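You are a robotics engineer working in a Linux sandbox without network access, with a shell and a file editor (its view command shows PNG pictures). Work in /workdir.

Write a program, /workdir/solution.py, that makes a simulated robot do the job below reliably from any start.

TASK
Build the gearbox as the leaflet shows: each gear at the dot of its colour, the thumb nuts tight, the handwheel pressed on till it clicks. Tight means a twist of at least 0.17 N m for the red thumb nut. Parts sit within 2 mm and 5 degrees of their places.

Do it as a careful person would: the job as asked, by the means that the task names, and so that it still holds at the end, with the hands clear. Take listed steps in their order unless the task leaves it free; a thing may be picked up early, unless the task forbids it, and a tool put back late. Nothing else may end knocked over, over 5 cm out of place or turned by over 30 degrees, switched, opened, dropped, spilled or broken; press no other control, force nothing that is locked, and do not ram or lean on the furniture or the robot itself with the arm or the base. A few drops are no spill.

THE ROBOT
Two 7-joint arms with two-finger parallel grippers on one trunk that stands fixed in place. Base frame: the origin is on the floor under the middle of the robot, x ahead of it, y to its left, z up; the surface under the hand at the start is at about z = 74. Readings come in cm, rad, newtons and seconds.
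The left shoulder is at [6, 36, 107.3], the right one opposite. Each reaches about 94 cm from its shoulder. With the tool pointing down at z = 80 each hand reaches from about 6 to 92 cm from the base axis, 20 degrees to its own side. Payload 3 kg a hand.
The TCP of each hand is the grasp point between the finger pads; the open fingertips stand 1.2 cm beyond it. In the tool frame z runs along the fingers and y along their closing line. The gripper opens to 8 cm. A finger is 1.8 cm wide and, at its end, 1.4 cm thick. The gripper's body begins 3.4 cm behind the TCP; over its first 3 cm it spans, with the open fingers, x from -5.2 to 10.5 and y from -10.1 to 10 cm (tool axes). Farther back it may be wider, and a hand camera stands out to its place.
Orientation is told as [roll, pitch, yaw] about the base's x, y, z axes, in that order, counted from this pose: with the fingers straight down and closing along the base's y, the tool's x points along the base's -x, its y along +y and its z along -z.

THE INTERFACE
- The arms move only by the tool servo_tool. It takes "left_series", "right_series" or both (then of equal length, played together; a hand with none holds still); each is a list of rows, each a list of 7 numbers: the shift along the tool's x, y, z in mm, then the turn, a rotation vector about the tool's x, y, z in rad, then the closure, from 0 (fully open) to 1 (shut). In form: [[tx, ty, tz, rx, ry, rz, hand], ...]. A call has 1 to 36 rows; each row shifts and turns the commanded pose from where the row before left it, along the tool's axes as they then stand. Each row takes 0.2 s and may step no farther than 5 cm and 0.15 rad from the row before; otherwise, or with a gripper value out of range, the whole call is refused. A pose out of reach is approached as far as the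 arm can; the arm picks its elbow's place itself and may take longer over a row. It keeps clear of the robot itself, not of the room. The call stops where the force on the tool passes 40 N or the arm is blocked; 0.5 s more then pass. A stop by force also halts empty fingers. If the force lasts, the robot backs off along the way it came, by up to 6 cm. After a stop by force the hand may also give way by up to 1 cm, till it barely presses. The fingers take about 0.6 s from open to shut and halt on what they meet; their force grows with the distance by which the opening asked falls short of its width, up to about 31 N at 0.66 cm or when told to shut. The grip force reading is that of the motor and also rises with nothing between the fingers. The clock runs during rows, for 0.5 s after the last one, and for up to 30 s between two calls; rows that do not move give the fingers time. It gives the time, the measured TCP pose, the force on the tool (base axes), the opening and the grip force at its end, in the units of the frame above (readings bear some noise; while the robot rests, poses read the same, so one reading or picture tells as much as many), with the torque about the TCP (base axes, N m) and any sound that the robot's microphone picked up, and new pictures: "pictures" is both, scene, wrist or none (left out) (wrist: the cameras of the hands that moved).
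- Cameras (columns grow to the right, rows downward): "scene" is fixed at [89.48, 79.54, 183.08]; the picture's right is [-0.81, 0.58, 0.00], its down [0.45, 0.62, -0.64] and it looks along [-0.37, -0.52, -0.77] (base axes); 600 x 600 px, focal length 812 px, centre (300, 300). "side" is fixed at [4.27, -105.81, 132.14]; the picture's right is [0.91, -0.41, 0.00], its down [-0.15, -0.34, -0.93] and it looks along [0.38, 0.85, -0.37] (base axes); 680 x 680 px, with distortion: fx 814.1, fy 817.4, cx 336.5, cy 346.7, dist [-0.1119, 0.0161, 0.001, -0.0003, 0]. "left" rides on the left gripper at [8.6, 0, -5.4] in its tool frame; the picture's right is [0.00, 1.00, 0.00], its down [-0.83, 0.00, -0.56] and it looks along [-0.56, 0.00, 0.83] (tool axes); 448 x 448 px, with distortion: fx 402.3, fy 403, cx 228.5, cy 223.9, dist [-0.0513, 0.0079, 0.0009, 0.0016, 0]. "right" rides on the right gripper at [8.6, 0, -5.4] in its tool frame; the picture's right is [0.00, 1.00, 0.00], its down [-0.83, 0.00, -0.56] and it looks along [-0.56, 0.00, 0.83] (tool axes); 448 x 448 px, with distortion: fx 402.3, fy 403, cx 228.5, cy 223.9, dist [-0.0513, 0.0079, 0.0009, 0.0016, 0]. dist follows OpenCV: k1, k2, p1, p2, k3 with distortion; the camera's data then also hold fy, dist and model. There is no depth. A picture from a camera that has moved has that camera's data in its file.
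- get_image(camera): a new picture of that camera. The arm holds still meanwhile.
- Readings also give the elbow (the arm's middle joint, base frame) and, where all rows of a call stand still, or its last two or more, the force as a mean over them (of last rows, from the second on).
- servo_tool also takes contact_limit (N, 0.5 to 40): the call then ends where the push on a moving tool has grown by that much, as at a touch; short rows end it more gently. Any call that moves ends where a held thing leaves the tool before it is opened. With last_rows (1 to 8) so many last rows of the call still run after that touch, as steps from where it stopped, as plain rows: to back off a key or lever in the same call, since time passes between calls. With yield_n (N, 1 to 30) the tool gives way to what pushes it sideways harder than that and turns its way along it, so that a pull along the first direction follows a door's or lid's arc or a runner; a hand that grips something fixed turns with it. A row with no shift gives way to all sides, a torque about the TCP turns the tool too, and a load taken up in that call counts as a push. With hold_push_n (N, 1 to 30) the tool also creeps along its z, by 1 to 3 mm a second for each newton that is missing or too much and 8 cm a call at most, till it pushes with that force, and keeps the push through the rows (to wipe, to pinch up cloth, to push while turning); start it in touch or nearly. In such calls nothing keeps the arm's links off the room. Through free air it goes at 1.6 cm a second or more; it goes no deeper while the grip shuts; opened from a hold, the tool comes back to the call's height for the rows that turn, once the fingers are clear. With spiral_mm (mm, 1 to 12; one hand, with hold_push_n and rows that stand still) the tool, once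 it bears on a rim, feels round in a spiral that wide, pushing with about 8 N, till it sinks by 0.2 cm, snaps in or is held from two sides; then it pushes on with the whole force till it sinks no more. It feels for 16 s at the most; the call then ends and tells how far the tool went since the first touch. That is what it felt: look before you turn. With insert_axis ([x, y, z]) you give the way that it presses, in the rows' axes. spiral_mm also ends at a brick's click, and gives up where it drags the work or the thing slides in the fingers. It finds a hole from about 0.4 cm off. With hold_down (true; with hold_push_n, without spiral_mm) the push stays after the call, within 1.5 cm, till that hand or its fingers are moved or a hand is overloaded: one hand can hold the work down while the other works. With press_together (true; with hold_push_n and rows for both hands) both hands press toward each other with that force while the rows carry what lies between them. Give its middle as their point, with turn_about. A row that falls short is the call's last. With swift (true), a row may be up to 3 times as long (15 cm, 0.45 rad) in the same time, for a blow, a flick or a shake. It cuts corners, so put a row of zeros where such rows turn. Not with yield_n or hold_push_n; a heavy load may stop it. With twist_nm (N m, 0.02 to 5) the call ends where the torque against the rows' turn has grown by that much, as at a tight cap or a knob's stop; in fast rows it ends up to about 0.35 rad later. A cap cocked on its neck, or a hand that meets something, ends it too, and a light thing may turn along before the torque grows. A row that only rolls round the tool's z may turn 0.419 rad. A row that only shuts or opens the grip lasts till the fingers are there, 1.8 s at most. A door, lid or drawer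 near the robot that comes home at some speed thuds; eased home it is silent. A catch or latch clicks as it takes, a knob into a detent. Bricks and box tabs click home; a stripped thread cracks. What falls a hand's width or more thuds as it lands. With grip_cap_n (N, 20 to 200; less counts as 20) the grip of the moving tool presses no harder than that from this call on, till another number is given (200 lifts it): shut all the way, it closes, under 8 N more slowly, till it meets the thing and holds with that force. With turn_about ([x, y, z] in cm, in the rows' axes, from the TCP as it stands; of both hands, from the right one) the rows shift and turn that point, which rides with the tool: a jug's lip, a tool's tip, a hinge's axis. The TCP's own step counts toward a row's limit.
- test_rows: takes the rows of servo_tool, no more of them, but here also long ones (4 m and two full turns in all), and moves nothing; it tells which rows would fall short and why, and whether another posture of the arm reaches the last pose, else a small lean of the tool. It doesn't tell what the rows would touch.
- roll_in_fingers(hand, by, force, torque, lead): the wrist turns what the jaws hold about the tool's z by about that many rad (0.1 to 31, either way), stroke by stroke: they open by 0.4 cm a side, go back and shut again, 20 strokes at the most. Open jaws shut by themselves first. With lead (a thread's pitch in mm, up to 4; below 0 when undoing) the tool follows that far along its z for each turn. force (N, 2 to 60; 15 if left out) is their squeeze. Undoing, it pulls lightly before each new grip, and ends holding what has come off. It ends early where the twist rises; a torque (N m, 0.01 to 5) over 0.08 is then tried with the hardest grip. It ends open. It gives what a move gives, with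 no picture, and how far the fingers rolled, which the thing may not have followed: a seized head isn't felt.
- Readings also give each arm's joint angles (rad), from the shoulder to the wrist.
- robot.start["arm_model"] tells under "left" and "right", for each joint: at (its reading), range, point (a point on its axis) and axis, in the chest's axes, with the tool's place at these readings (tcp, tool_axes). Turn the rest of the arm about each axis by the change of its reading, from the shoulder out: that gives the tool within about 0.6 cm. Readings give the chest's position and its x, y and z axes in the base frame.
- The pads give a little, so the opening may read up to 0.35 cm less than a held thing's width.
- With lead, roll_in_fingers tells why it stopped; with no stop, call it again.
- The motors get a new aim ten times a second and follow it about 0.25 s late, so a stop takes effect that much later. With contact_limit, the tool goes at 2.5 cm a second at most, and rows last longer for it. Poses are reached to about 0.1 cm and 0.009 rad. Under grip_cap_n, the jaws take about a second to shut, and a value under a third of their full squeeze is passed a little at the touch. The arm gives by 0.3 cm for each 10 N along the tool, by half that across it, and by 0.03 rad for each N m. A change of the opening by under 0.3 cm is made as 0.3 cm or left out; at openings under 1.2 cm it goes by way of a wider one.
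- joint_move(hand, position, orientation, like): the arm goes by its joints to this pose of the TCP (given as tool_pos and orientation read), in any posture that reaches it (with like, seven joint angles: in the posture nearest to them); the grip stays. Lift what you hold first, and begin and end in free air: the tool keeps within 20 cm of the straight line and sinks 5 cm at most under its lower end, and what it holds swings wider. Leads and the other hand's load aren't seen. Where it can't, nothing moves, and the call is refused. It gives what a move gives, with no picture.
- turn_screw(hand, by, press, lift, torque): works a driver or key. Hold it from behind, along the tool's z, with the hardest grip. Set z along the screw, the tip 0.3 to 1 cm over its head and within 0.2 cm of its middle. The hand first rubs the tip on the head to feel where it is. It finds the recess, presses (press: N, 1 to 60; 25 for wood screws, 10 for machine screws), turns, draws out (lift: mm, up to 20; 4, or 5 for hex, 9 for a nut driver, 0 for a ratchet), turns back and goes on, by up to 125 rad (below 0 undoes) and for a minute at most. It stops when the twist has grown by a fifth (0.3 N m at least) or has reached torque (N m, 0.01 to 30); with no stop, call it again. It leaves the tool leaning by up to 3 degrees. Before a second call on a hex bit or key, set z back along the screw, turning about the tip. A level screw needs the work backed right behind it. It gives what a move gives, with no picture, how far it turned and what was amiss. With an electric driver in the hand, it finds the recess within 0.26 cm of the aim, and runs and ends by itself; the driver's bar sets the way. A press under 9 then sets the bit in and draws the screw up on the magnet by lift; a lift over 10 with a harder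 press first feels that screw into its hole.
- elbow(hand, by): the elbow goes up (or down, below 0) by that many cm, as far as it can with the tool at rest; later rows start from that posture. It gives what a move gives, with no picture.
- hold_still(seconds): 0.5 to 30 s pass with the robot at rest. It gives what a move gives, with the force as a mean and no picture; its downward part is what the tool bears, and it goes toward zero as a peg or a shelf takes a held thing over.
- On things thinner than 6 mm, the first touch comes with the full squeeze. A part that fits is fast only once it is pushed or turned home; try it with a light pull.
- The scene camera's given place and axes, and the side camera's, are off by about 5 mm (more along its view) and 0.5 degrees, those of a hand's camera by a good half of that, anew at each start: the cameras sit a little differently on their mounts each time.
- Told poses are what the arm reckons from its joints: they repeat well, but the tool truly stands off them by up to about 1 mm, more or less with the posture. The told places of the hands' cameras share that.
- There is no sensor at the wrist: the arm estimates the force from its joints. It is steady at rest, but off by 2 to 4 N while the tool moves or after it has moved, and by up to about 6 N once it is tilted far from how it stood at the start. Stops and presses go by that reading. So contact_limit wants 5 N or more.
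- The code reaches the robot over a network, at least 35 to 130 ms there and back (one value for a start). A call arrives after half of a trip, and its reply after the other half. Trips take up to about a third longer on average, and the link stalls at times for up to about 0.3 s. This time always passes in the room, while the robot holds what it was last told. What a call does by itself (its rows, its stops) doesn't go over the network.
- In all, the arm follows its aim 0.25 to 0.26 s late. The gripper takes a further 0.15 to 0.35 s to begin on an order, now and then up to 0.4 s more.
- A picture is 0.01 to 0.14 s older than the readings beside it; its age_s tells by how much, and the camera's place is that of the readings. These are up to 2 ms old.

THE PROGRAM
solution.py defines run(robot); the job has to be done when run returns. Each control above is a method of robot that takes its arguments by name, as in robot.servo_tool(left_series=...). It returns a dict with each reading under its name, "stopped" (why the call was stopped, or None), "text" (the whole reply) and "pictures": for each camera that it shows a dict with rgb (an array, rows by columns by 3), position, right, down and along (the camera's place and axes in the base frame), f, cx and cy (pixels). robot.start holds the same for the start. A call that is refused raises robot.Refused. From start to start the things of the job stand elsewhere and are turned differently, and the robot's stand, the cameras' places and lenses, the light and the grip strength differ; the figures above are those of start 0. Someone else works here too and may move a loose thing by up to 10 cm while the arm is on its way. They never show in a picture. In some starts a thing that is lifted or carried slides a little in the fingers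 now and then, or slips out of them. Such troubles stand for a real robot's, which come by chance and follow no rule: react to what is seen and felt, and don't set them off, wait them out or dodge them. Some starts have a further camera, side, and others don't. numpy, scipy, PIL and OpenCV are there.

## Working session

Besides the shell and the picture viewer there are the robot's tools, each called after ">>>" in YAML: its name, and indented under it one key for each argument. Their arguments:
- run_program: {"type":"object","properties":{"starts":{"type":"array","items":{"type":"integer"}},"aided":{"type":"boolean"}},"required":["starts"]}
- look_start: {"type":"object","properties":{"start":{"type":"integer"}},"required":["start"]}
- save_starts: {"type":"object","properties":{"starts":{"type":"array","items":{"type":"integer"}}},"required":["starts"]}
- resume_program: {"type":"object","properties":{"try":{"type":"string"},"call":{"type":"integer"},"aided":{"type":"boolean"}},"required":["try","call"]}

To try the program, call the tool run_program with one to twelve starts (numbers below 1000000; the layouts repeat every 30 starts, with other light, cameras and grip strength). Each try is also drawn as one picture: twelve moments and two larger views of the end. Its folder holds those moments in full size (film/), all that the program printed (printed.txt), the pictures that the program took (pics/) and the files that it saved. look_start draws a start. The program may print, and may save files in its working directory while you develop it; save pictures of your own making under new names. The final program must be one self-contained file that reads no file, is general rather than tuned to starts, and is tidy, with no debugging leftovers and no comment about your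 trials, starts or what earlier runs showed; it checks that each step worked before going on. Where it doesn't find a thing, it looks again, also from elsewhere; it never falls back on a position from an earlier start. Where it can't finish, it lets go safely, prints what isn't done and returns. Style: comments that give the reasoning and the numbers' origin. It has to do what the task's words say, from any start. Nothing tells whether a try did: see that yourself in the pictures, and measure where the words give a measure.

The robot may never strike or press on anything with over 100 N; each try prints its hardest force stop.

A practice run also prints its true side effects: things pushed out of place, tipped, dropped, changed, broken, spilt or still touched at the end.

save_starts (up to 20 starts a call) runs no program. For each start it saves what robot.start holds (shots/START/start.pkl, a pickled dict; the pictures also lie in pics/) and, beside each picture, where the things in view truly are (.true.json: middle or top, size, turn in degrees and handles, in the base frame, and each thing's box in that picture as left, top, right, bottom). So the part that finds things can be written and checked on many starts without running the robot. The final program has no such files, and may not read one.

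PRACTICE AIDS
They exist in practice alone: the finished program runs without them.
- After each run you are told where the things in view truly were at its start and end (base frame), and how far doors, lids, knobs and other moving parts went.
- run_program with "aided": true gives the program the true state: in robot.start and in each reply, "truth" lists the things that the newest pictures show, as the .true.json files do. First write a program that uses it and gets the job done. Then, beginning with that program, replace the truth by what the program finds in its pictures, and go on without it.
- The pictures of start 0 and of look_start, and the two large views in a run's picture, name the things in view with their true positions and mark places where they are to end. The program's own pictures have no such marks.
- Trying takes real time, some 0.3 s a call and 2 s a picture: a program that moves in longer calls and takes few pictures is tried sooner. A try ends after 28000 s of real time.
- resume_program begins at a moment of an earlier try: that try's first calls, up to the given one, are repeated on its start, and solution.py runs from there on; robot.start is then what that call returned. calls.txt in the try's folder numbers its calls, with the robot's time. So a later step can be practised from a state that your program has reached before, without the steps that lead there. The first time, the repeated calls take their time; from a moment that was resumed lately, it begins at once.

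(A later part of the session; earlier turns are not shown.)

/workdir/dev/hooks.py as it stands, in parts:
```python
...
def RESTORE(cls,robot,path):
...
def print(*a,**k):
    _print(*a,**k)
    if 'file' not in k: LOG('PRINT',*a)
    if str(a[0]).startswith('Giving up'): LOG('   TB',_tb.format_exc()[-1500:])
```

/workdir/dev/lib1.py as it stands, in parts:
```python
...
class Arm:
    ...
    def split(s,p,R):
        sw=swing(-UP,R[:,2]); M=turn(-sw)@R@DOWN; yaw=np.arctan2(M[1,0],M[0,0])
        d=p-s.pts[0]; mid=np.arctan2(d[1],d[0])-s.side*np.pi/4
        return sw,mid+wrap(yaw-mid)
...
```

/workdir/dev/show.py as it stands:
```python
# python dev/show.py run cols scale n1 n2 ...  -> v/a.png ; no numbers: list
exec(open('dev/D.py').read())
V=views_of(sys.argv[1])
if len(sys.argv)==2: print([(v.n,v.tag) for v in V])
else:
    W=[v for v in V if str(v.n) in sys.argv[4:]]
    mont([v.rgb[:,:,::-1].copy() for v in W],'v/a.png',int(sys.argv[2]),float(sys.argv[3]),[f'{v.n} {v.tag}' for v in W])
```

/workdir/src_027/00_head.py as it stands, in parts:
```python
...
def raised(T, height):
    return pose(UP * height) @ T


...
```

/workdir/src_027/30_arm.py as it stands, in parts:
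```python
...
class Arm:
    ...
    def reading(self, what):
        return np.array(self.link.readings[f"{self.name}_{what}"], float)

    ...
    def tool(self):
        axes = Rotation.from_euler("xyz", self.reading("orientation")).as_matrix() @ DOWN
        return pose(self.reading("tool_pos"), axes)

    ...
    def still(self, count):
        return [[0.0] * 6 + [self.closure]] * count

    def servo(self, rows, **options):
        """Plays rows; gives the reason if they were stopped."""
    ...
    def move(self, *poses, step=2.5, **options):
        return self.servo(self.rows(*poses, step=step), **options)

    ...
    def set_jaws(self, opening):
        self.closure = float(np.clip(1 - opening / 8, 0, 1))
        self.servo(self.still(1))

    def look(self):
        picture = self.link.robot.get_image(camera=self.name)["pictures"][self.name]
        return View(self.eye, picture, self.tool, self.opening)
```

```bash
cd /workdir && cat src/60_job.py
```

```text
# ---------------------------------------------------------------- the job

PRESS = 29  # N; push fits take up to about 25, and a call is stopped at 40
FIRM = 18  # N; as hard as a part can be pushed without sliding in the jaws
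LEAD, THREAD = 1.0, 38  # mm a turn and rad in all: six turns take a nut down by 0.6 cm
TWIST = 0.25  # N m; half as much again as the task asks, since the reading is rough
TRIES = 6  # for each part


class Fitter(Hands):
    """Puts the parts into their seats, one after the other."""

    def __init__(self, robot):
        super().__init__(robot)
        self.open_seats, self.upset = list(SEATS), False

    def build(self):
        self.survey()
        for _ in range(TRIES):
            if self.attempt(self.make_room):
                break
        while self.open_seats:
            self.fill(self.open_seats[0])
            del self.open_seats[0]

    def attempt(self, step, *arguments):
        """Gives a step's result, or False after trouble. The next step then takes stock first."""
        try:
            if self.upset:
                self.empty_hands()
                self.take_stock()
            self.upset = False
            return step(*arguments)
        except Trouble as trouble:
            print(f"Trying again: {trouble}.")
            self.upset = True
            return False

    def fill(self, seat):
        self.link.clicked = False
        # A bearing that won't be pressed into the base lies on the rim: it is lifted off anew.
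        if not any(self.attempt(self.fit_part, seat, seat in SEATS[:3] and count % 3 == 2)
                   for count in range(TRIES)):
            raise Trouble(f"the {seat.kind.name} did not go in")

    def fit_part(self, seat, anew):
        arm, thing = self.fetch(seat, anew)
        if arm.load:
            self.insert(arm, seat)
        self.secure(arm, thing, seat)
        self.check(arm, thing, seat)
        return True

    def seat_pose(self, seat):
        return self.base.pose @ pose(seat.place)

    # ------------------------------------------------------------ getting a part

    def loose(self, kind):
        return [thing for thing in self.things if thing.kind is kind and not thing.fitted]

    def on_base(self, thing):
        return np.all(np.abs(apply(inverse(self.base.pose), thing.middle)[:2]) < FLANGE.max(0))

    def search(self, kind):
        """Looks for a missing part all over the bench, from other places than before."""
        for shift in ((-7, -9), (8, 9), (16, 0), (-12, 12)):
            self.add_parts(self.sweep(shift))
            if self.loose(kind):
                return
        raise Trouble(f"no {kind.name} is to be seen")

    def choose(self, seat, parts=None):
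        """The part and the hand that serve a seat best. Parts on the base are in the way."""
        if not self.loose(seat.kind):
            self.search(seat.kind)
        foot = self.seat_pose(seat)[:3, 3]
        parts = parts or self.loose(seat.kind)
        parts = [part for part in parts if self.on_base(part)] or parts

        def guess(pair):  # a cheap first order: how far the arm is stretched or folded
            return (pair[0] is not self.working) * 8 + sum(
                abs(norm((point - pair[0].pivots[0])[:2]) - 52) for point in (pair[1].middle, foot))

        best = (np.inf, *min(product(self.arms, parts), key=guess))
        for arm, part in sorted(product(self.arms, parts), key=guess):
            best = min(best, (self.grasping(arm, part, seat)[0], arm, part), key=lambda b: b[0])
            if best[0] < 6:
                break
        return best

    def hemmed_in(self, thing):
        """Tells if the gearbox will have grown into the way by the time a part is wanted."""
        beyond = np.abs(apply(inverse(self.base.pose), thing.middle)[:2]) - FLANGE.max(0)
        if norm(np.maximum(beyond, 0)) > 9:  # the palm's half length, less the flange's rim
            return False
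        last = max(n for n, seat in enumerate(SEATS) if seat.kind is thing.kind)
        things = self.things
        self.things = things + [Thing(seat.kind.shape, self.seat_pose(seat)) for seat in SEATS[:last]]
        cost = self.choose(SEATS[last], [thing])[0]
        self.things = things
        return cost > DETOUR

    def make_room(self):
        """Moves a part into the open while it can be got at. Gives True if none needs that."""
        thing = next((t for t in self.things if t.kind and self.hemmed_in(t)), None)
        if thing is not None:
            seat = next(seat for seat in SEATS if seat.kind is thing.kind)
            arm = self.choose(seat, [thing])[1]
            self.inspect(arm, thing)
            way = self.grasping(arm, thing, seat)[1:]
            if self.hemmed_in(thing) and self.take(arm, thing, *way):
                self.set_down(arm)
        return thing is None

    def take(self, arm, thing, hold, grasp):
        """Picks a part up. Without a grasp it only pushes it along, and gives False."""
        if grasp is None:
            self.shove(thing)
        else:
            self.pick(arm, thing, hold, grasp)
        return grasp is not None

    def entered(self, thing, seat):
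        """Tells if a part stands in the mouth of a seat, as when it left the fingers early."""
        off = thing.pose[:3, 3] - self.seat_pose(seat)[:3, 3]
        return norm(off[:2]) < 0.6 and off[2] < seat.entry + 0.1 and lean_of(thing.pose) < rad(12)

    def fetch(self, seat, anew):
        """Gives a hand and a part that it holds fit for the seat, or that is there already."""
        seen = set()
        for _ in range(12):
            _, arm, thing = self.choose(seat)
            if (arm, thing) not in seen:
                views = self.inspect(arm, thing)
                if self.on_base(thing):  # it might be a fitted one, if the base has been moved
                    self.track_gearbox(arm, views)
            if self.entered(thing, seat) and not anew:
                return arm, thing
            cost, hold, grasp = self.grasping(arm, thing, seat)
            if cost > DETOUR and (arm, thing) not in seen:  # the close look may change the choice
                seen.add((arm, thing))
                continue
            seen.clear()
            if self.take(arm, thing, hold, grasp):
                if hold is seat.kind.hold and self.placing(arm, arm.grasp, seat)[1] is not None:
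                    return arm, thing
                self.set_down(arm)
        raise Trouble(f"the {seat.kind.name} can't be brought upright into a hand")

    # ------------------------------------------------------------ putting it in

    def aligned(self, arm, seat):
        """The tool's pose nearest to the present one with the held part in its seat."""
        yaw = heading(straightened(arm.tool @ arm.grasp, np.zeros(3))[:, 0])
        if seat.kind is PLATE:
            yaw -= wrap(yaw - heading(self.base.pose[:, 0]), np.pi)
        return upright(self.seat_pose(seat)[:3, 3], yaw) @ inverse(arm.grasp)

    def shaft_lean(self, seat, view):
        """How far the tip of the shaft that a bearing or the wheel goes on stands off its axis."""
        if seat.kind not in (BEARING, WHEEL) or seat.place[2] < PLATE_Z:
            return np.zeros(3)
        gear_kind = next(kind for kind in GEARS if POCKETS[kind.colour] == seat.place[:2])
        tip, straight = tip_of(gear_kind), self.base.pose @ pose([*seat.place[:2], GEAR_Z])
        T = fit(tip, straight, [view], [0.2, 0.2, 0, 0, 0, 0], (10, 6, 4, 2, 2))
        return (T - straight)[:3, 3] * (match(tip, T, [view]) > 0.3)

    def sink(self, arm, goal, near, force=10, spirals=(2.5, 4)):
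        """Lowers the part till it bears, and feels round for the hole if that is too early."""
        kind = arm.load.kind

        def high():
            if arm.has_lost_load:
                raise Trouble(f"the {kind.name} has slipped out of the fingers")
            return arm.tool[2, 3] - goal[2, 3] > near

        self.touch_down(arm, goal)
        if high():
            arm.push(force)
        for width in spirals:
            if high():
                arm.feel_round(force, width)
        return not high()

    def sight_seat(self, arm, seat, tool):
        """Brings the part over its seat and measures both. Gives the picture."""
        hover = raised(tool, self.hover(seat))
        self.travel(arm, hover)
        view = self.look(arm)
        self.regard(arm, view)
        if seat.kind is PLATE:  # it hides the whole base, so the camera has to look past it
            cloud = self.cloud(tool[:3, 3])
            arm.move(max((hover @ pose(EY * step) for step in (6, -6)),
                         key=lambda T: (self.room(arm, T, cloud), -T[0, 3])))
            view = self.look(arm)
            arm.move(hover)
        view = view.past(seat.kind.shape, view.tool @ arm.grasp)
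        self.track_gearbox(arm, [view])
        return view

    def mesh(self, arm, seat, goal):
        """Stands a gear in its bearing, its teeth in those of the gear before it."""
        foot, along = self.seat_pose(seat)[:3, 3], self.base.pose[:3, 0]

        def beside(height, aside):
            return (upright(foot + UP * height + along * aside, -ROLLS.get(seat.kind, 0))
                    @ pose(-foot) @ goal)

        # From above, teeth would land on teeth. At 0.75 cm they overlap while the foot is
        # still over its bearing, so they come in from the side, rolling lest tip meet tip.
        if arm.move(beside(seat.entry + 0.35, 0.55), beside(0.75, 0.55), contact_limit=TOUCH):
            return False
        arm.move(beside(0.75, 0.3), step=0.15)
        # Feeling round would swing the gear in the fingers; it is lifted between tries.
        for shift in [(0, 0), *circle(0.1, 3)]:
            aim = pose([*shift, 0]) @ goal
            arm.move(raised(aim, 0.75), step=0.15)
            self.settle(arm, raised(aim, 0.75))
            if self.sink(arm, aim, seat.home, 6, ()):
                return True
        return False

    def lower(self, arm, seat):
        """One try at taking the held part down into its seat; tells if it got there."""
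        kind = seat.kind
        _, tool, rise = self.placing(arm, arm.grasp, seat)
        if tool is None:
            raise Trouble(f"the {kind.name} has tipped in the fingers")
        lean = self.shaft_lean(seat, self.sight_seat(arm, seat, tool))
        goal = self.aligned(arm, seat)
        if kind in GEARS:
            return self.mesh(arm, seat, goal)
        over = pose(lean) @ raised(goal, seat.entry + 0.35)
        if arm.move(over, contact_limit=TOUCH + 2):
            return False
        self.settle(arm, over)
        if kind is BEARING and seat.entry > POCKET_DEPTH:
            # First onto the shaft, which may lean; then with the shaft over the pocket.
            if not self.sink(arm, pose(lean) @ raised(goal, seat.entry - 0.3), 0.13, 10, (2,)):
                return False
            arm.move(raised(goal, arm.tool[2, 3] - goal[2, 3]), step=0.15)
            for force in (10, FIRM, FIRM):
                if arm.tool[2, 3] - goal[2, 3] > 0.2:
                    arm.push(force, goal[:3, 3])
            return True  # it binds on the shaft, so there is no taking it off again
        # A bearing stops in the mouth of its pocket, too little under the rim to tell;
        # feeling round there would only drag the loose base along.
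        spirals = {BEARING: (), NUT: (2,)}.get(kind, (2.5, 4))
        return self.sink(arm, raised(goal, rise), seat.home, FIRM if kind is WHEEL else 10, spirals)

    def insert(self, arm, seat):
        for _ in range(3):
            if self.lower(arm, seat):
                return
            self.lift(arm, self.hover(seat))
        raise Trouble(f"the {seat.kind.name} won't go down into its seat")

    # ------------------------------------------------------------ making it fast

    def secure(self, arm, thing, seat):
        """Screws or presses a part home if it needs that, and leaves the hand over it."""
        if seat.kind is NUT:
            self.screw(arm, thing, seat)
        if arm.load:
            self.ease(arm)
            self.let_go(arm)
        if seat.kind in (BEARING, WHEEL):
            self.press(arm, thing, seat)

    def press(self, arm, thing, seat, turned=False):
        """Pushes a bearing or the wheel home with the fingertips, astride any shaft."""
        view = self.look(arm)
        self.track_gearbox(arm, [view])
        # Only the pinion's shaft stands up between the fingers.
        lean = self.shaft_lean(seat, view) * (seat.kind is BEARING and seat.entry > 1.5)
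        top = self.seat_pose(seat)[:3, 3] + UP * (0.7 if seat.kind is BEARING else 1.25)
        yaw = heading(-arm.tool[:, 0])
        gap = 2.7 if seat.kind is WHEEL else 1.2 * (seat.place[2] > PLATE_Z)
        # The wheel's pin has to stand in the gap between the fingers.
        yaws = (heading(thing.pose[:, 0]) + rad(90 * turned + np.r_[-15:16:15, 165:196:15])
                if seat.kind is WHEEL else yaw + rad(np.arange(0, 360, 15)))
        cloud = self.cloud(top, [thing])
        cloud = cloud[norm((cloud - top)[:, :2], axis=1) > 0.7]
        goals = [pose(top + UP * 1.2, tool_axes(way)) for way in yaws]
        goal = min(goals, key=lambda T: abs(wrap(heading(-T[:, 0]) - yaw)) + (
            self.strain(arm, raised(T, 0.3), gap, cloud) if self.reaches(arm, T) else np.inf))
        arm.set_jaws(gap)
        if abs(wrap(heading(-goal[:, 0]) - yaw)) > 0.3 or norm((arm.tool - goal)[:2, 3]) > 2:
            self.travel(arm, raised(goal, HOVER))
        over = pose(lean) @ raised(goal, seat.entry + (0.4 if seat.kind is BEARING else 1.5))
        arm.move(over, contact_limit=TOUCH + 2)
        self.settle(arm, over)
        self.touch_down(arm, pose(lean) @ goal)
        if seat.kind is WHEEL and arm.tool[2, 3] - goal[2, 3] > 1.25 and not turned:
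            self.back_off(arm, raised(goal, HOVER + 2))  # a finger has met the pin after all
            return self.press(arm, thing, seat, turned=True)
        if norm(lean) > 0.15:
            arm.push(10, goal[:3, 3])
        arm.push(PRESS, rows=9)
        for width in (1.5, 3):  # on the rim, the pads drag it round
            if arm.tool[2, 3] - goal[2, 3] > (0.22 if seat.kind is BEARING else 0.4):
                self.ease(arm)
                arm.feel_round(PRESS, width)
                arm.push(PRESS, rows=9)
        for _ in range(2):  # 0.1 cm more is 3 N more, in case the force reads high
            if seat.kind is WHEEL and not self.link.clicked:
                arm.move(raised(arm.tool, -0.1))
        LOG('PRESSED', seat.kind.name, arm.tool[:3, 3] - goal[:3, 3], self.link.clicked)
        self.ease(arm)
        self.back_off(arm, raised(goal, HOVER + 2), 4.5)  # slow pads would catch and judder
        arm.set_jaws(seat.kind.hold.width + JAW_ROOM + 1)

    def screw(self, arm, thing, seat):
        """Runs a nut down its stud, till the twist has risen to TWIST for the second time."""
        if not arm.load:
            grasp = inverse(pose(UP * (NUT.hold.height + NUT.hold.depth), DOWN))
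            tool = self.placing(arm, grasp, seat)[1]
            if tool is None:
                raise Trouble("there is no room to grasp the nut on its stud")
            tool = raised(tool, thing.pose[2, 3] - self.seat_pose(seat)[2, 3])
            self.grip(arm, thing, NUT.hold, inverse(tool) @ thing.pose)
        # The robot's own long strokes swing the hand far round; single strokes keep it near.
        cloud, start, wrist = self.cloud(arm.tool[:3, 3]), arm.tool, arm.joints[6]
        roomy = all(clearance(raised(start, -0.6) @ upright([0, 0, 0], spin), 0, cloud)[1] > 0.8
                    for spin in rad(np.arange(0, 360, 15)))
        turned, rises, hard = 0, 0, False
        while turned < 2 * THREAD and rises < 2:
            # After a rise, the hardest grip: in a light one the pads ride over the lobes.
            by, force = (1.0, 60) if hard else (15 if roomy else ROLLS[NUT], 15)
            stopped = self.link.call("roll_in_fingers", hand=arm.name, by=by, force=force,
                                     lead=LEAD, torque=TWIST)["stopped"] or ""
            hard = "torque asked for" in stopped
            turned, rises = turned + by, rises + hard
            arm.set_jaws(NUT.hold.width + JAW_ROOM + 0.2)
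            arm.roll_wrist(wrist)
            if stopped and not hard:
                break
            if not roomy:  # many short calls would let the hand wander
                arm.move(raised(start, arm.tool[2, 3] - start[2, 3]))
        self.let_go(arm)
        if rises < 2:
            raise Trouble(f"turning a nut: {stopped or 'it keeps turning'}")

    def check(self, arm, thing, seat):
        """Looks from two sides whether a part is in its seat, and if so books it as fitted."""
        kind, foot = seat.kind, self.seat_pose(seat)[:3, 3]
        thing.pose = upright(foot, heading(thing.pose[:, 0]))
        views = [self.look(arm)]
        way = heading(-arm.tool[:, 0])
        way -= np.sign(wrap(way - arm.bearing_to(foot))) * rad(55)
        views.append(self.view(arm, thing.middle, way, rad(52), 20 + kind.shape.radius, thing))
        self.track_gearbox(arm, views)
        there = upright(self.seat_pose(seat)[:3, 3], heading(thing.pose[:, 0]))
        spread = [0.2, 0.2, 0.3, 0.03, 0.03, 0.2]
        T = polish(kind, fit(kind.shape, there, views, spread, (10, 6, 4)), views, spread)
        off = apply(T, kind.shape.middle) - apply(there, kind.shape.middle)
        LOG('SITS', kind.name, off, np.degrees(lean_of(T)).round(1), round(overlap(kind.shape, T, views), 2), round(match(kind.shape, T, views, 1.5), 2))
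        thing.pose = T
        # Gears stand loosely till the plate is on. The heights read true to 0.05 cm, and
        # only a bearing can stick a little short of its seat.
        if not (match(kind.shape, T, views, 1.5) > 0.3 and lean_of(T) < rad(10)
                and norm(off[:2]) < (0.4 if kind in GEARS else 0.3)
                and -0.3 < off[2] < (0.13 if kind is BEARING else 0.24)):
            raise Trouble(f"the {kind.name} is not in its seat")
        if kind is WHEEL and not self.link.clicked:
            raise Trouble("the handwheel has not clicked")
        thing.pose, thing.fitted = self.seat_pose(seat) if kind is PLATE else there, True

    # ------------------------------------------------------------ clearing up

    def empty_hands(self):
        """Sets down what a hand still holds. Jaws that lost a part may have shut on a stud."""
        for arm in self.arms:
            if arm.load:
                arm.set_jaws(0)
                if arm.has_lost_load:
                    self.let_go(arm)
                else:
                    self.lift(arm, max(0.0, CRUISE - arm.tool[2, 3]))
                    self.set_down(arm)

    def withdraw(self):
        """Leaves the hands empty and clear of the work."""
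        for step in (self.empty_hands, lambda: self.working and self.park(self.working)):
            try:
                step()
            except Trouble as trouble:
                print(f"While clearing up: {trouble}.")


def run(robot):
    fitter = Fitter(robot)
    try:
        fitter.build()
    except Exception as trouble:  # whatever it is, the hands must let go safely
        print(f"Giving up: {trouble}.")
    fitter.withdraw()
    missing = ", ".join(seat.kind.name for seat in fitter.open_seats)
    print(f"Not fitted: {missing}." if missing else "The gearbox is built.")
```

```bash
cd /workdir && cat dev/hooks.py && cat dev/build.py && dev/calls 028_start68 374 381 400 && sed -n 44,90p src/50_hands.py
```

```text
# ---- development hooks
import pickle as _pk, time as _tm, os as _os, traceback as _tb, sys as _sys
np.set_printoptions(precision=3,suppress=True,linewidth=200)
LIMIT=200; _N=[0]; _B=[None]; _LOG=open('log.txt','w',buffering=1); _VIEWS=open('views.pkl','wb')
def LOG(*a): print(f'[{_N[0]}]',*a,file=_LOG)
_call=Link.call
_T0=_tm.time()
def _logged(self,control,**a):
    if _tm.time()-_T0>LIMIT*60: LOG('PRINT real-time limit'); raise SystemExit
    try: r=_call(self,control,**a)
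    except Exception as e: LOG('  REFUSED',control,e); raise
    _N[0]+=1; h=a.get('hand') or ('left' if 'left_series' in a else 'right')
    extra=' | '.join(l for l in r['text'].split('\n') if not l.startswith(('left_','right_','chest','time_s')) and 'joints allow' not in l and 'stops so far' not in l and l.strip())
    opt={k:v for k,v in a.items() if 'series' not in k and k not in('hand','position','orientation','like')}
    LOG('   ',control[:5],h[0],len(a.get(h+'_series',[])),opt or '','t',r['time_s'],'p',r[h+'_tool_pos'],r[h+'_orientation'],'F',r[h+'_wrist_force'],'T',r[h+'_ft_torque'],'w',r[h+'_grip_width'],r[h+'_grasp_force'],extra[:400])
    return r
Link.call=_logged
_look=Arm.look
def _looked(self):
    v=_look(self); _N[0]+=1; v.n=_N[0]; f=_sys._getframe(2); tag=f.f_code.co_name+'<'+f.f_back.f_code.co_name
    LOG('    look',self.name,tag)
    _pk.dump(dict(n=_N[0],tag=tag,hand=self.name,rgb=v.rgb,focal=v.focal,centre=v.centre,lens=v.lens,tool=v.tool,opening=v.opening,mount=self.eye.mount,wood=self.eye.wood,load=self.load and self.load.kind.name,grasp=self.grasp,base=_B[0] and _B[0].base and _B[0].base.pose),_VIEWS); _VIEWS.flush()
    return v
Arm.look=_looked
def _thing(t): return dict(kind=KINDS.index(t.kind) if t.kind else None,shape=None if t.kind else ([BASE,LEAFLET]+RACKS).index(t.shape),**{k:v for k,v in vars(t).items() if k not in('kind','shape')})
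def SAVE(b,name):
    st=dict(n=_N[0],things=[_thing(t) for t in b.things],plan=vars(b.plan),working=b.working and b.working.name,
      arms=[dict(mount=a.eye.mount,wood=a.eye.wood,closure=a.closure,level=a.level,load=b.things.index(a.load) if a.load else None,grasp=a.grasp,model={k:getattr(a,k) for k in('first_joints','limits','pivots','axes','first_tool')}) for a in b.arms])
    if name!='survey': st['plan']=None
    _pk.dump(st,open(f'state_{name}.pkl','wb')); LOG('SAVED',name)
def RESTORE(cls,robot,path):
    st=_pk.load(open(path,'rb')); b=_B[0]=cls.__new__(cls); b.link=Link(robot); b.things=[]; _N[0]=st['n']
    for d in st['things']:
        k=KINDS[d['kind']] if d['kind'] is not None else None
        t=Thing(k.shape if k else ([BASE,LEAFLET]+RACKS)[d['shape']],d['pose'],k); vars(t).update({a:v for a,v in d.items() if a not in('kind','shape')}); b.things.append(t)
    b.base=b.things[0]; b.leaflet=b.things[1]; b.plan=Plan.__new__(Plan)
    vars(b.plan).update(st['plan'] or _pk.load(open(_os.path.dirname(path)+'/state_survey.pkl','rb'))['plan']); b.arms=[]
    if st['plan'] or True: _os.path.exists('state_survey.pkl') or _os.symlink(_os.path.realpath(_os.path.dirname(path)+'/state_survey.pkl'),'state_survey.pkl')
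    for name,d in zip(('left','right'),st['arms']):
        a=Arm.__new__(Arm); a.link,a.name,a.side=b.link,name,1 if name=='left' else -1; vars(a).update(d['model']); a.eye=Eye.__new__(Eye); a.eye.mount,a.eye.wood=d['mount'],d['wood']
        a.barred=[]; a.hold=None; a.level=d.get('level',73.93); a.closure,a.grasp,a.load=d['closure'],d['grasp'],None if d['load'] is None else b.things[d['load']]; b.arms.append(a)
    b.upset=False; b.open_seats=SEATS[int(path.split('_')[-1][:-4])+1:] if path.split('_')[-1][:-4].isdigit() else list(SEATS)
    b.working=next((a for a in b.arms if a.name==st['working']),None)
    return b
def LIST(b):
    for t in b.things: LOG('THING',t.kind.name if t.kind else 'fixed',t.middle,'lean %.0f yaw %.0f'%(np.degrees(lean_of(t.pose)),np.degrees(heading(t.pose[:,0]))))

def _wrap(cls,name,after):
    f=getattr(cls,name)
    def g(self,*a,**k):
        _B[0]=self; pre=dict(base=self.base and self.base.pose,grasp=[x.grasp for x in self.arms],t=_tm.process_time()); r=f(self,*a,**k); after(self,pre,r,*a,**k); return r
    setattr(cls,name,g)
def _deg(T): return np.degrees(turn_of(T[:3,:3])).round(1)
def _r(x): return np.round(x,2)
_wrap(Fitter,'survey',lambda b,p,r:(LIST(b),LOG('LEVELS',[a.level for a in b.arms],'leaflet',b.leaflet and _r((inverse(b.base.pose)@b.leaflet.pose)[:3,3])),SAVE(b,'survey')))
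_wrap(Fitter,'take_stock',lambda b,p,r:LOG('STOCK',[(k.name,len(b.loose(k))) for k in KINDS],_r(b.base.pose[:3,3]-p['base'][:3,3])))
_wrap(Fitter,'fill',lambda b,p,r,s:(LOG('FILLED',SEATS.index(s),s.kind.name,'cpu %.0f'%(_tm.process_time()-p['t'])),SAVE(b,str(SEATS.index(s)))))
_wrap(Fitter,'inspect',lambda b,p,r,a,t:LOG('INSPECT',a.name,t.kind.name,_r(t.middle),'lean %.0f'%np.degrees(lean_of(t.pose))))
_wrap(Fitter,'pick',lambda b,p,r,a,t,h,g:LOG('PICKED',a.name,t.kind.name,'SPARE' if h is not t.kind.hold else '','pitch %.0f'%np.degrees(tilt_of(g)),_r(apply(g,UP*h.height)),a.opening))
_wrap(Fitter,'set_down',lambda b,p,r,a:LOG('SETDOWN',a.name,_r(a.tool[:3,3]),'lean %.0f'%np.degrees(lean_of(a.tool@a.grasp))))
_wrap(Fitter,'regard',lambda b,p,r,a,v:LOG('REGARD',_r(apply(a.grasp,UP*a.hold.height)),'by',_r(apply(a.grasp,UP*a.hold.height)-apply(p['grasp'][b.arms.index(a)],UP*a.hold.height)),_deg(a.grasp@inverse(p['grasp'][b.arms.index(a)])),'like %.2f'%likeness(a.load.kind,v.tool@a.grasp,[v])))
_wrap(Fitter,'track_gearbox',lambda b,p,r,a,v:LOG('TRACK',_r(b.base.pose[:3,3]-p['base'][:3,3]),_deg(b.base.pose@inverse(p['base']))[2]))
_wrap(Fitter,'shaft_lean',lambda b,p,r,s,v:r.any() and LOG('LEAN',_r(r)))
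_wrap(Fitter,'sink',lambda b,p,r,a,g,*n:LOG('SINK',a.load.kind.name,r,_r(a.tool[:3,3]-g[:3,3])))
_wrap(Fitter,'shove',lambda b,p,r,t:LOG('SHOVED',t.kind.name,_r(t.middle)))
_wrap(Fitter,'hemmed_in',lambda b,p,r,t:r and LOG('HEMMED',t.kind.name,_r(t.middle),'lean %.0f'%np.degrees(lean_of(t.pose))))
_print=print
def print(*a,**k):
    _print(*a,**k)
    if 'file' not in k: LOG('PRINT',*a)
    if str(a[0]).startswith('Giving up'): LOG('   TB',_tb.format_exc()[-1500:])
# python dev/build.py [experiment file]  -> solution.py ; without argument: the final program
import sys,glob
s=''.join(open(f).read() for f in sorted(glob.glob('/workdir/src/*.py')))
if len(sys.argv)>1: s+='\n'+open('/workdir/dev/hooks.py').read()+'\n'+''.join(open(f).read() for f in sys.argv[1:])
open('/workdir/solution.py','w').write(s)
[374] servo l 1 t 563.5 p [48.54, 17.17, 89.07] [0.003, -0.094, 0.011] F [-0.1, 0.9, 0.8] w 2.7 0.1 
[375] joint l 0 t 565.6 p [52.28, 17.02, 85.61] [0.0, 0.0, -0.824] F [-1.5, -0.2, 1.4] w 2.7 0.0 
[376] look left grip<pick
[377] servo l 1 t 567.0 p [52.28, 17.04, 85.59] [0.0, 0.002, -0.822] F [-1.7, 0.6, 1.4] w 1.7 0.1 
[378] servo l 2 {'cl': 9} t 569.7 p [52.26, 17.07, 80.66] [0.0, 0.002, -0.822] F [0.4, -0.4, 0.4] w 1.7 0.0 
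[379] servo l 1 t 570.7 p [52.28, 17.02, 80.69] [0.0, -0.005, -0.831] F [0.3, 0.3, 0.0] w 0.8 0.0 STOP1 the force on the tool passed its limit at 97 N (the readings are from after the stop); the commanded pose is now the measured one
[380] servo l 11 {'cl': 9} t 574.3 p [52.23, 16.96, 85.59] [-0.002, -0.004, -0.831] F [-0.1, 0.0, 0.4] w 0.0 24.9 
[381] look left pick<g
[381] PRINT Trying again: the orange pinion has slipped out of the fingers.
        early, as its stud guides it the rest of the way.
        """
        kind, foot = seat.kind, apply(self.base.pose, seat.place)
        spins = (0, np.pi) if kind is PLATE else rad(np.arange(0, 360, 15))
        tools = [self.base.pose @ upright(seat.place, spin) @ inverse(grasp) for spin in spins]
        if tilt_of(tools[0]) > rad(kind.slant):
            return np.inf, None, 0
        cloud = self.cloud(foot)
        cloud = cloud[norm((cloud - foot)[:, :2], axis=1) > 0.7]  # less what it goes on
        swept = round(ROLLS.get(kind, 0) / spins[1]) + 1
        for rise in (0, 1.5, 3) if kind is SPACER else (0,):
            short = rise + (0.55 if kind is BEARING else 0.3)  # of its seat, when it is let go
            costs = [self.strain(arm, raised(T, short), kind.hold.width + JAW_ROOM, cloud)
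                     for T in tools]
            costs = np.max([np.roll(costs, back) for back in range(swept)], 0)
            if kind in GEARS[1:]:  # its mate's push would swing it unless that meets a pad
                costs += [4 * abs(T[:3, 1] @ self.base.pose[:3, 1]) for T in tools]
            for index in np.argsort(costs)[:np.isfinite(costs).sum()]:
                if all(self.reaches(arm, tools[index - back], self.hover(seat))
                       for back in range(swept)):
                    return costs[index] + rise, tools[index], rise
        return np.inf, None, 0

    @staticmethod
    def hover(seat):
        """From this far over a seat, the camera sees both the held part and the gearbox."""
        return max(6.0, seat.entry + 3)

    @staticmethod
    def grips(thing, hold, axes, shift):
        """Tool poses with these axes round a part, each with its price; full grips first.

        Near the bench or a rack the pads may have to take the part less deep, or by a
        corner, or with the jaws 5 degrees nearer to level than the part lies.
        """
        centre = apply(thing.pose, [shift, 0, hold.height])
        levelled = axes @ turn(EX * np.clip(axes[2, 1], -rad(5), rad(5)))
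        low = -np.sign(axes[2, 0])  # the side of the pads that is nearer to the bench
        corners = (0.45 * low, 0.65 * low) if abs(axes[2, 0]) > 0.15 else (0, 0.45, -0.45)
        for price, turned, aside, less in [(0, axes, 0, 0), (0.5, axes, 0, 0.15)] + [
                (1 + 5 * less + abs(aside), levelled, aside, less)
                for aside in corners for less in (0, 0.2, 0.42)]:
            yield price, pose(centre, turned) @ pose([-aside, 0, -min(hold.depth + less, 1.02)])

    def grasping(self, arm, thing, seat):
        """The best way to take a part: (cost, hold, the part's pose in the tool's frame)."""
        for hold in (thing.kind.hold, *thing.kind.spare_holds):
```

```bash
cd /workdir && sed -n 95,207p src/10_shapes.py
```

```text
         Shape(("rack", 0, RACK_TOP, mirrored([(7.5, 4.8)]))),
         Shape(("rack", 0, RACK_TOP, mirrored([(8.4, 4.2), (7.2, 4.2), (7.2, 0.6)])))]
# The leaflet is an A3 sheet that leans back by 30 degrees; origin mid-way on its lower edge.
SHEET = mirrored([(14.85, 21)], (14.85, 0))
LEAFLET = Shape(("grey", 0, 0, SHEET), (None, -8, 0, SHEET))
LEAFLET_SLOPE = pose(UP * 0.3, turn(-EY * rad(60)))


@dataclass(eq=False)
class Hold:
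    """A place where the jaws can take a part."""

    width: float  # across it
    height: float  # over the part's foot
    depth: float = 0.3  # how far it then lies beyond the TCP


@dataclass(eq=False)
class Kind:
    name: str
    count: int
    shape: Shape
    area: tuple  # least and most cm2 of its colour that a camera can see
    order: int  # it looks the same so many times in a turn (0: round)
    leans: tuple  # degrees by which it may lean when at rest
    slant: float  # degrees by which the hand may lean while it fits the part
    hold: Hold  # for fitting it
    spare_holds: tuple = ()  # only for setting it up again after a fall

    @property
    def colour(self):
        return next(iter(self.shape.prisms))


BEARING = Kind("bearing", 6, Shape(("seal", 0.68, 0.68, circle(0.92, 32), circle(0.6, 24)),
                                   (None, 0, 0.7, circle(1.1, 20))),
               (0.4, 3.0), 0, (0, 30), 8, Hold(2.2, 0.5, 0.97))
BLUE = Kind("blue gear", 1, gear("blue", 4.65, (0.95, 1.92, teeth(26, 2.77))),
            (8, 34), 26, (0, 21, 90, 131), 24, Hold(0.74, 4.15, 0.7), (Hold(5.5, 1.43),))
YELLOW = Kind("yellow gear", 1, gear("yellow", 4.68, (0.95, 2.1, teeth(12, 1.37)),
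                                     (2.13, 3.1, teeth(26, 2.77))),
              (8, 34), 26, (0, 41, 90, 147), 24, Hold(0.74, 4.15, 0.7), (Hold(5.5, 2.6),))
PINION = Kind("orange pinion", 1, gear("orange", 5.72, (2.13, 3.1, teeth(12, 1.37))),
              (2.5, 12), 12, (0, 64, 90, 110), 50, Hold(0.74, 4.9),
              (Hold(2.7, 2.6), Hold(1.14, 1.0)))
SPACER = Kind("spacer", 4, Shape(("white", 0, 3.2, circle(0.7, 24))),
              (1.2, 7), 0, (0, 65, 90), 50, Hold(1.4, 2.45, 0.45), (Hold(1.4, 0.75, 0.45),))
PLATE = Kind("top plate", 1, Shape(
    ("teal", 0, 0.3, *PLATE_RINGS, *[circle(0.68, 24, p) for p in POCKETS.values()]),
    ("teal", 0.3, 0.7, *PLATE_RINGS, *[circle(1.12, 24, p) for p in POCKETS.values()])),
    (25, 110), 2, (0,), 14, Hold(3.8, 0.35, 0.75))
NUT = Kind("thumb nut", 4, Shape(("red", 0, 0.41, circle(0.69, 24)),
                                 ("red", 0.41, 1.5, lobes(8, 1.21, 1.06)), insert=circle(0.42, 16)),
           (2.2, 7), 8, (0, 30, 60, 90, 120, 150, 180), 4, Hold(2.3, 0.95, 0.6))
WHEEL = Kind("handwheel", 1, Shape(("green", 0, 1.25, lobes(10, 2.09, 1.88)),
                                   ("green", 1.25, 2.78, circle(0.44, 20, (1.2, 0)))),
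             (5, 21), 1, (0, 25, 90, 150), 8, Hold(4.0, 0.7, 0.75))
KINDS = [BEARING, BLUE, YELLOW, PINION, SPACER, PLATE, NUT, WHEEL]


@dataclass(eq=False)
class Thing:
    shape: Shape
    pose: np.ndarray
    kind: Kind = None  # None for what stands fixed
    fitted: bool = False  # it is in its place in the gearbox

    @property
    def middle(self):
        return apply(self.pose, self.shape.middle)

    @property
    def cloud(self):
        return apply(self.pose, self.shape.cloud)


@dataclass(eq=False)
class Seat:
    kind: Kind
    place: tuple  # of the part's foot, in the base's frame
    entry: float  # on its way down, the part can first meet something this far over it
    home: float  # a part that gets this near to it may be let go


def tip_of(gear_kind):
    """The chamfered top of a gear's shaft, which is all that shows over the plate."""
    top, colour = gear_kind.shape.ends[1], gear_kind.colour
    return Shape((colour, top - 0.55, top - 0.05, circle(0.38, 20)),
                 (colour, top, top, circle(0.32, 20)))


# The stack: a shaft's collar rests on its bearing, the spacers on the block, the plate on
# the spacers, the nuts on the plate, and the wheel just over the pinion's top bearing.
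GEARS = [BLUE, YELLOW, PINION]
GEAR_Z, PLATE_Z = BLOCK_TOP - POCKET_DEPTH + 0.1, BLOCK_TOP + 3.2
SEATS = [
    *[Seat(BEARING, (*p, BLOCK_TOP - POCKET_DEPTH), POCKET_DEPTH, 0.6) for p in POCKETS.values()],
    *[Seat(kind, (*POCKETS[kind.colour], GEAR_Z), 1.0, 0.2) for kind in GEARS],
    *[Seat(SPACER, (*stud, BLOCK_TOP), STUD_TOP - BLOCK_TOP, 0.6) for stud in STUDS],
    Seat(PLATE, (0, 0, PLATE_Z), GEAR_Z + PINION.shape.ends[1] - PLATE_Z, 0.3),
    *[Seat(BEARING, (*POCKETS[kind.colour], PLATE_Z + 0.3),
           GEAR_Z + kind.shape.ends[1] - PLATE_Z - 0.3, 0) for kind in GEARS],
    *[Seat(NUT, (*STUDS[n], PLATE_Z + 0.7), STUD_TOP - PLATE_Z - 0.7, 0.67) for n in (0, 3, 1, 2)],
    Seat(WHEEL, (*POCKETS["orange"], PLATE_Z + 1.29), 1.0, 0.65)]


def finger_boxes(opening):
    """Both fingers in the tool's frame, each a pad and a stem that slants outward."""
    for near, far, wide, top, bottom in ((0, 1.4, 0.9, -0.7, 1.2), (0.7, 2.0, 1.0, -1.7, -0.6),
                                         (1.2, 2.7, 1.05, -3.4, -1.7)):
        for side in (1, -1):
            a, b = sorted(side * (opening / 2 + d) for d in (near, far))
            yield np.array([-wide, a, top]), np.array([wide, b, bottom])
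```

```bash
cd /workdir && cat > dev/x11.py <<'E'
def run(robot):
    b=RESTORE(Fitter,robot,'/workdir/runs/028_start68/state_4.pkl'); arm=b.arms[0]; _N[0]=378; arm.closure=1-1.74/8
    T0=arm.tool; out=[]
    arm.closure=1.0; s=arm.servo(arm.still(1),grip_cap_n=60); print('cap60',s,arm.opening,arm.reading('grasp_force'),arm.reading('wrist_force'),arm.link.readings['time_s'])
    if arm.opening>0.3:
        for rep in range(12):
            arm.set_jaws(1.74); arm.closure=1.0; s=arm.servo(arm.still(1),grip_cap_n=60 if rep<6 else 200); out.append((s or '-').split('limit at ')[-1][:3]+'/%.2f/%.0f/%.1f'%(arm.opening,arm.reading('grasp_force'),arm.link.readings['time_s']))
            if arm.opening<0.3: break
    print(*out)
E
python dev/build.py dev/x11.py; ls runs | tail -5; cat runs/029*/printed.txt | tail -5
```

```text
028_start72
028_start74
028_start75
028_start77
029_start68
97 /0.80 -/0.00
```

>>> resume_program:
  try: "028_start68"
  call: 378

```text
start 68: the program ran to its end; ended at 573 s after 3 calls; force stops 1, the hardest at 97 N; side effects: none; picture: runs/030_start68/film.png
truly, at the start (base frame, cm): gearbox base middle [49.6, 0.5, 77.3], turned 87.0 degrees; orange pinion middle [55.6, 42.2, 76.9], turned -97.0 degrees; yellow double gear middle [51.4, 27.7, 77.1], turned -89.0 degrees; blue output gear middle [56.4, 17.6, 76.4], turned 124.0 degrees; ball bearing middle [40.6, 29.3, 76.4], turned -74.0 degrees; ball bearing middle [42.0, 24.1, 76.4], turned -74.0 degrees; ball bearing middle [43.5, 18.9, 76.4], turned -74.0 degrees; ball bearing middle [35.4, 27.8, 76.4], turned -74.0 degrees; ball bearing middle [36.9, 22.6, 76.4], turned -74.0 degrees; ball bearing middle [38.3, 17.5, 76.4], turned -74.0 degrees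; white spacer middle [27.2, -6.1, 75.6], turned -126.0 degrees; white spacer middle [57.6, -13.7, 75.6], turned -156.0 degrees; white spacer middle [59.0, -8.4, 75.6], turned 100.0 degrees; white spacer middle [32.1, -31.4, 75.6], turned 90.0 degrees; teal top plate middle [37.5, -6.7, 75.7], turned -86.0 degrees; red thumb nut middle [49.0, -16.3, 74.7], turned -175.0 degrees
truly, at the end (base frame, cm): gearbox base middle [49.6, 0.5, 77.3], turned 87.0 degrees; orange pinion middle [56.7, 10.9, 75.6], turned -15.0 degrees; yellow double gear middle [49.6, 0.5, 77.9], turned -62.0 degrees; blue output gear middle [49.8, 4.3, 77.9], turned 62.0 degrees; ball bearing middle [49.5, -3.4, 75.8], turned -137.0 degrees; ball bearing middle [62.1, 6.0, 74.3], turned 166.0 degrees; ball bearing middle [35.4, 27.8, 76.4], turned -74.0 degrees; ball bearing middle [30.0, 10.2, 74.3], turned -78.0 degrees; white spacer middle [27.2, -6.1, 75.6], turned -126.0 degrees; white spacer middle [57.6, -13.7, 75.6], turned -156.0 degrees; white spacer middle [59.0, -8.4, 75.6], turned 100.0 degrees; white spacer middle [32.1, -31.4, 75.6], turned 90.0 degrees; teal top plate middle [37.5, -6.7, 75.7], turned -86.0 degrees; red thumb nut middle [49.0, -16.3, 74.7], turned -175.0 degrees; red thumb nut middle [49.2, -25.0, 76.1], turned 30.0 degrees; red thumb nut middle [42.0, -33.9, 74.7], turned 9.0 degrees
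cap60 stopped in row 1 (left hand): the force on the tool passed its limit at 97 N (the readings are from after the stop); the commanded pose is now the measured one 0.8 0.0 [0.3 0.3 0. ] 570.7
-/0.00/25/572.7
```

```bash
cd /workdir && sed -i 's/grip_cap_n=60)/grip_cap_n=20)/; s/grip_cap_n=60 if/grip_cap_n=20 if/; s/cap60/cap20/' dev/x11.py && python dev/build.py dev/x11.py; python dev/show.py 028_start68 2 1.5 376 381
```

```text
(no output)
```

>>> resume_program:
  try: "028_start68"
  call: 378

```text
start 68: the program ran to its end; ended at 600 s after 25 calls; force stops 1, the hardest at 112 N; side effects: gb orange is still touched; picture: runs/031_start68/film.png
truly, at the start (base frame, cm): gearbox base middle [49.6, 0.5, 77.3], turned 87.0 degrees; orange pinion middle [55.6, 42.2, 76.9], turned -97.0 degrees; yellow double gear middle [51.4, 27.7, 77.1], turned -89.0 degrees; blue output gear middle [56.4, 17.6, 76.4], turned 124.0 degrees; ball bearing middle [40.6, 29.3, 76.4], turned -74.0 degrees; ball bearing middle [42.0, 24.1, 76.4], turned -74.0 degrees; ball bearing middle [43.5, 18.9, 76.4], turned -74.0 degrees; ball bearing middle [35.4, 27.8, 76.4], turned -74.0 degrees; ball bearing middle [36.9, 22.6, 76.4], turned -74.0 degrees; ball bearing middle [38.3, 17.5, 76.4], turned -74.0 degrees; white spacer middle [27.2, -6.1, 75.6], turned -126.0 degrees; white spacer middle [57.6, -13.7, 75.6], turned -156.0 degrees; white spacer middle [59.0, -8.4, 75.6], turned 100.0 degrees; white spacer middle [32.1, -31.4, 75.6], turned 90.0 degrees; teal top plate middle [37.5, -6.7, 75.7], turned -86.0 degrees; red thumb nut middle [49.0, -16.3, 74.7], turned -175.0 degrees
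truly, at the end (base frame, cm): gearbox base middle [49.6, 0.5, 77.3], turned 87.0 degrees; orange pinion middle [52.1, 17.0, 78.3], turned -94.0 degrees; yellow double gear middle [49.6, 0.5, 77.9], turned -62.0 degrees; blue output gear middle [49.8, 4.3, 77.9], turned 62.0 degrees; ball bearing middle [49.5, -3.4, 75.8], turned -137.0 degrees; ball bearing middle [62.1, 6.0, 74.3], turned 166.0 degrees; ball bearing middle [35.4, 27.8, 76.4], turned -74.0 degrees; ball bearing middle [30.0, 10.2, 74.3], turned -78.0 degrees; white spacer middle [27.2, -6.1, 75.6], turned -126.0 degrees; white spacer middle [57.6, -13.7, 75.6], turned -156.0 degrees; white spacer middle [59.0, -8.4, 75.6], turned 100.0 degrees; white spacer middle [32.1, -31.4, 75.6], turned 90.0 degrees; teal top plate middle [37.5, -6.7, 75.7], turned -86.0 degrees; red thumb nut middle [49.0, -16.3, 74.7], turned -175.0 degrees; red thumb nut middle [49.2, -25.0, 76.1], turned 30.0 degrees; red thumb nut middle [42.0, -33.9, 74.7], turned 9.0 degrees
cap20 stopped in row 1 (left hand): the force on the tool passed its limit at 112 N (the readings are from after the stop); the commanded pose is now the measured one 0.66 13.6 [0.5 1.  5.3] 571.2
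-/0.67/26/573.8 -/0.67/27/576.2 -/0.67/26/578.5 -/0.67/27/581.3 -/0.67/25/583.7 -/0.67/26/586.4 -/0.66/32/588.8 -/0.66/32/591.1 -/0.66/32/593.5 -/0.66/32/595.7 -/0.66/32/597.8 -/0.66/32/600.0
```

View /workdir/v/a.png

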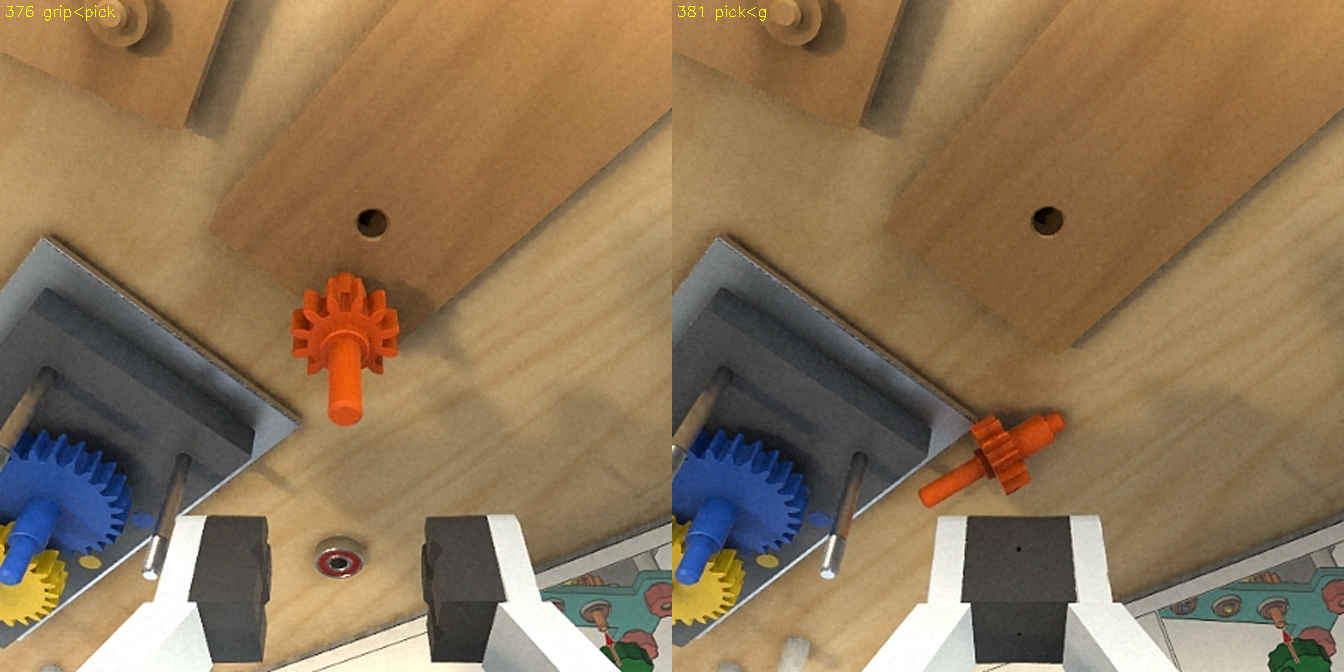

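```bash
cd /workdir && grep -v '^\[[0-9]*\]     ' runs/028_start68/log.txt | awk -F'[][]' '$2>330 && $2<380' | cut -c1-170; cat > dev/x11.py <<'E'
def run(robot):
    b=RESTORE(Fitter,robot,'/workdir/runs/028_start68/state_4.pkl'); arm=b.arms[0]; _N[0]=378; arm.closure=1-1.74/8
    def shut(tag):
        arm.closure=1.0; s=arm.servo(arm.still(1)); print(tag,(s or '-').split('limit at ')[-1][:5],arm.opening,arm.reading('grasp_force'),arm.reading('wrist_force'),arm.reading('ft_torque'))
    arm.look()
    arm.move(raised(arm.tool,0.45)); shut('up'); arm.look()
    arm.set_jaws(1.74); arm.move(raised(arm.tool,-0.45)); shut('again')
E
python dev/build.py dev/x11.py
```

```text
[368] STOCK [('bearing', 3), ('blue gear', 0), ('yellow gear', 0), ('orange pinion', 1), ('spacer', 4), ('top plate', 1), ('thumb nut', 4), ('handwheel', 1)] [0. 0. 0.]
[373] INSPECT left orange pinion [52.27 17.04 78.27] lean 0
```

>>> resume_program:
  try: "028_start68"
  call: 378

```text
start 68: the program ran to its end; ended at 575 s after 7 calls; force stops 0; side effects: gb orange is still touched; picture: runs/032_start68/film.png
truly, at the start (base frame, cm): gearbox base middle [49.6, 0.5, 77.3], turned 87.0 degrees; orange pinion middle [55.6, 42.2, 76.9], turned -97.0 degrees; yellow double gear middle [51.4, 27.7, 77.1], turned -89.0 degrees; blue output gear middle [56.4, 17.6, 76.4], turned 124.0 degrees; ball bearing middle [40.6, 29.3, 76.4], turned -74.0 degrees; ball bearing middle [42.0, 24.1, 76.4], turned -74.0 degrees; ball bearing middle [43.5, 18.9, 76.4], turned -74.0 degrees; ball bearing middle [35.4, 27.8, 76.4], turned -74.0 degrees; ball bearing middle [36.9, 22.6, 76.4], turned -74.0 degrees; ball bearing middle [38.3, 17.5, 76.4], turned -74.0 degrees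; white spacer middle [27.2, -6.1, 75.6], turned -126.0 degrees; white spacer middle [57.6, -13.7, 75.6], turned -156.0 degrees; white spacer middle [59.0, -8.4, 75.6], turned 100.0 degrees; white spacer middle [32.1, -31.4, 75.6], turned 90.0 degrees; teal top plate middle [37.5, -6.7, 75.7], turned -86.0 degrees; red thumb nut middle [49.0, -16.3, 74.7], turned -175.0 degrees
truly, at the end (base frame, cm): gearbox base middle [49.6, 0.5, 77.3], turned 87.0 degrees; orange pinion middle [52.2, 17.0, 78.3], turned -92.0 degrees; yellow double gear middle [49.6, 0.5, 77.9], turned -62.0 degrees; blue output gear middle [49.8, 4.3, 77.9], turned 62.0 degrees; ball bearing middle [49.5, -3.4, 75.8], turned -137.0 degrees; ball bearing middle [62.1, 6.0, 74.3], turned 166.0 degrees; ball bearing middle [35.4, 27.8, 76.4], turned -74.0 degrees; ball bearing middle [30.0, 10.2, 74.3], turned -78.0 degrees; white spacer middle [27.2, -6.1, 75.6], turned -126.0 degrees; white spacer middle [57.6, -13.7, 75.6], turned -156.0 degrees; white spacer middle [59.0, -8.4, 75.6], turned 100.0 degrees; white spacer middle [32.1, -31.4, 75.6], turned 90.0 degrees; teal top plate middle [37.5, -6.7, 75.7], turned -86.0 degrees; red thumb nut middle [49.0, -16.3, 74.7], turned -175.0 degrees; red thumb nut middle [49.2, -25.0, 76.1], turned 30.0 degrees; red thumb nut middle [42.0, -33.9, 74.7], turned 9.0 degrees
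up - 0.66 31.7 [ 0.9  1.1 -0.1] [-0.11  0.07  0.16]
again - 0.67 32.2 [0.9 0.5 1.1] [-0.02  0.2   0.26]
```

```bash
cd /workdir && cat > dev/x11.py <<'E'
def run(robot):
    b=RESTORE(Fitter,robot,'/workdir/runs/028_start68/state_4.pkl'); arm=b.arms[0]; _N[0]=378; arm.closure=1-1.74/8
    T0=arm.tool; out=[]
    def shut():
        z=arm.tool[2,3]-T0[2,3]; arm.closure=1.0; s=arm.servo(arm.still(1),grip_cap_n=20); out.append('%.2f:%s/%.0f'%(z,(s or '-').split('limit at ')[-1][:3],arm.reading('wrist_force')[2])); ok=arm.opening>0.3; arm.set_jaws(1.74); return ok
    for dz in [0.45,*np.arange(0.2,-0.2,-0.0125)]:
        arm.move(raised(T0,dz+0.3),raised(T0,dz))
        if not shut(): break
    print(*out)
E
python dev/build.py dev/x11.py
```

```text
(no output)
```

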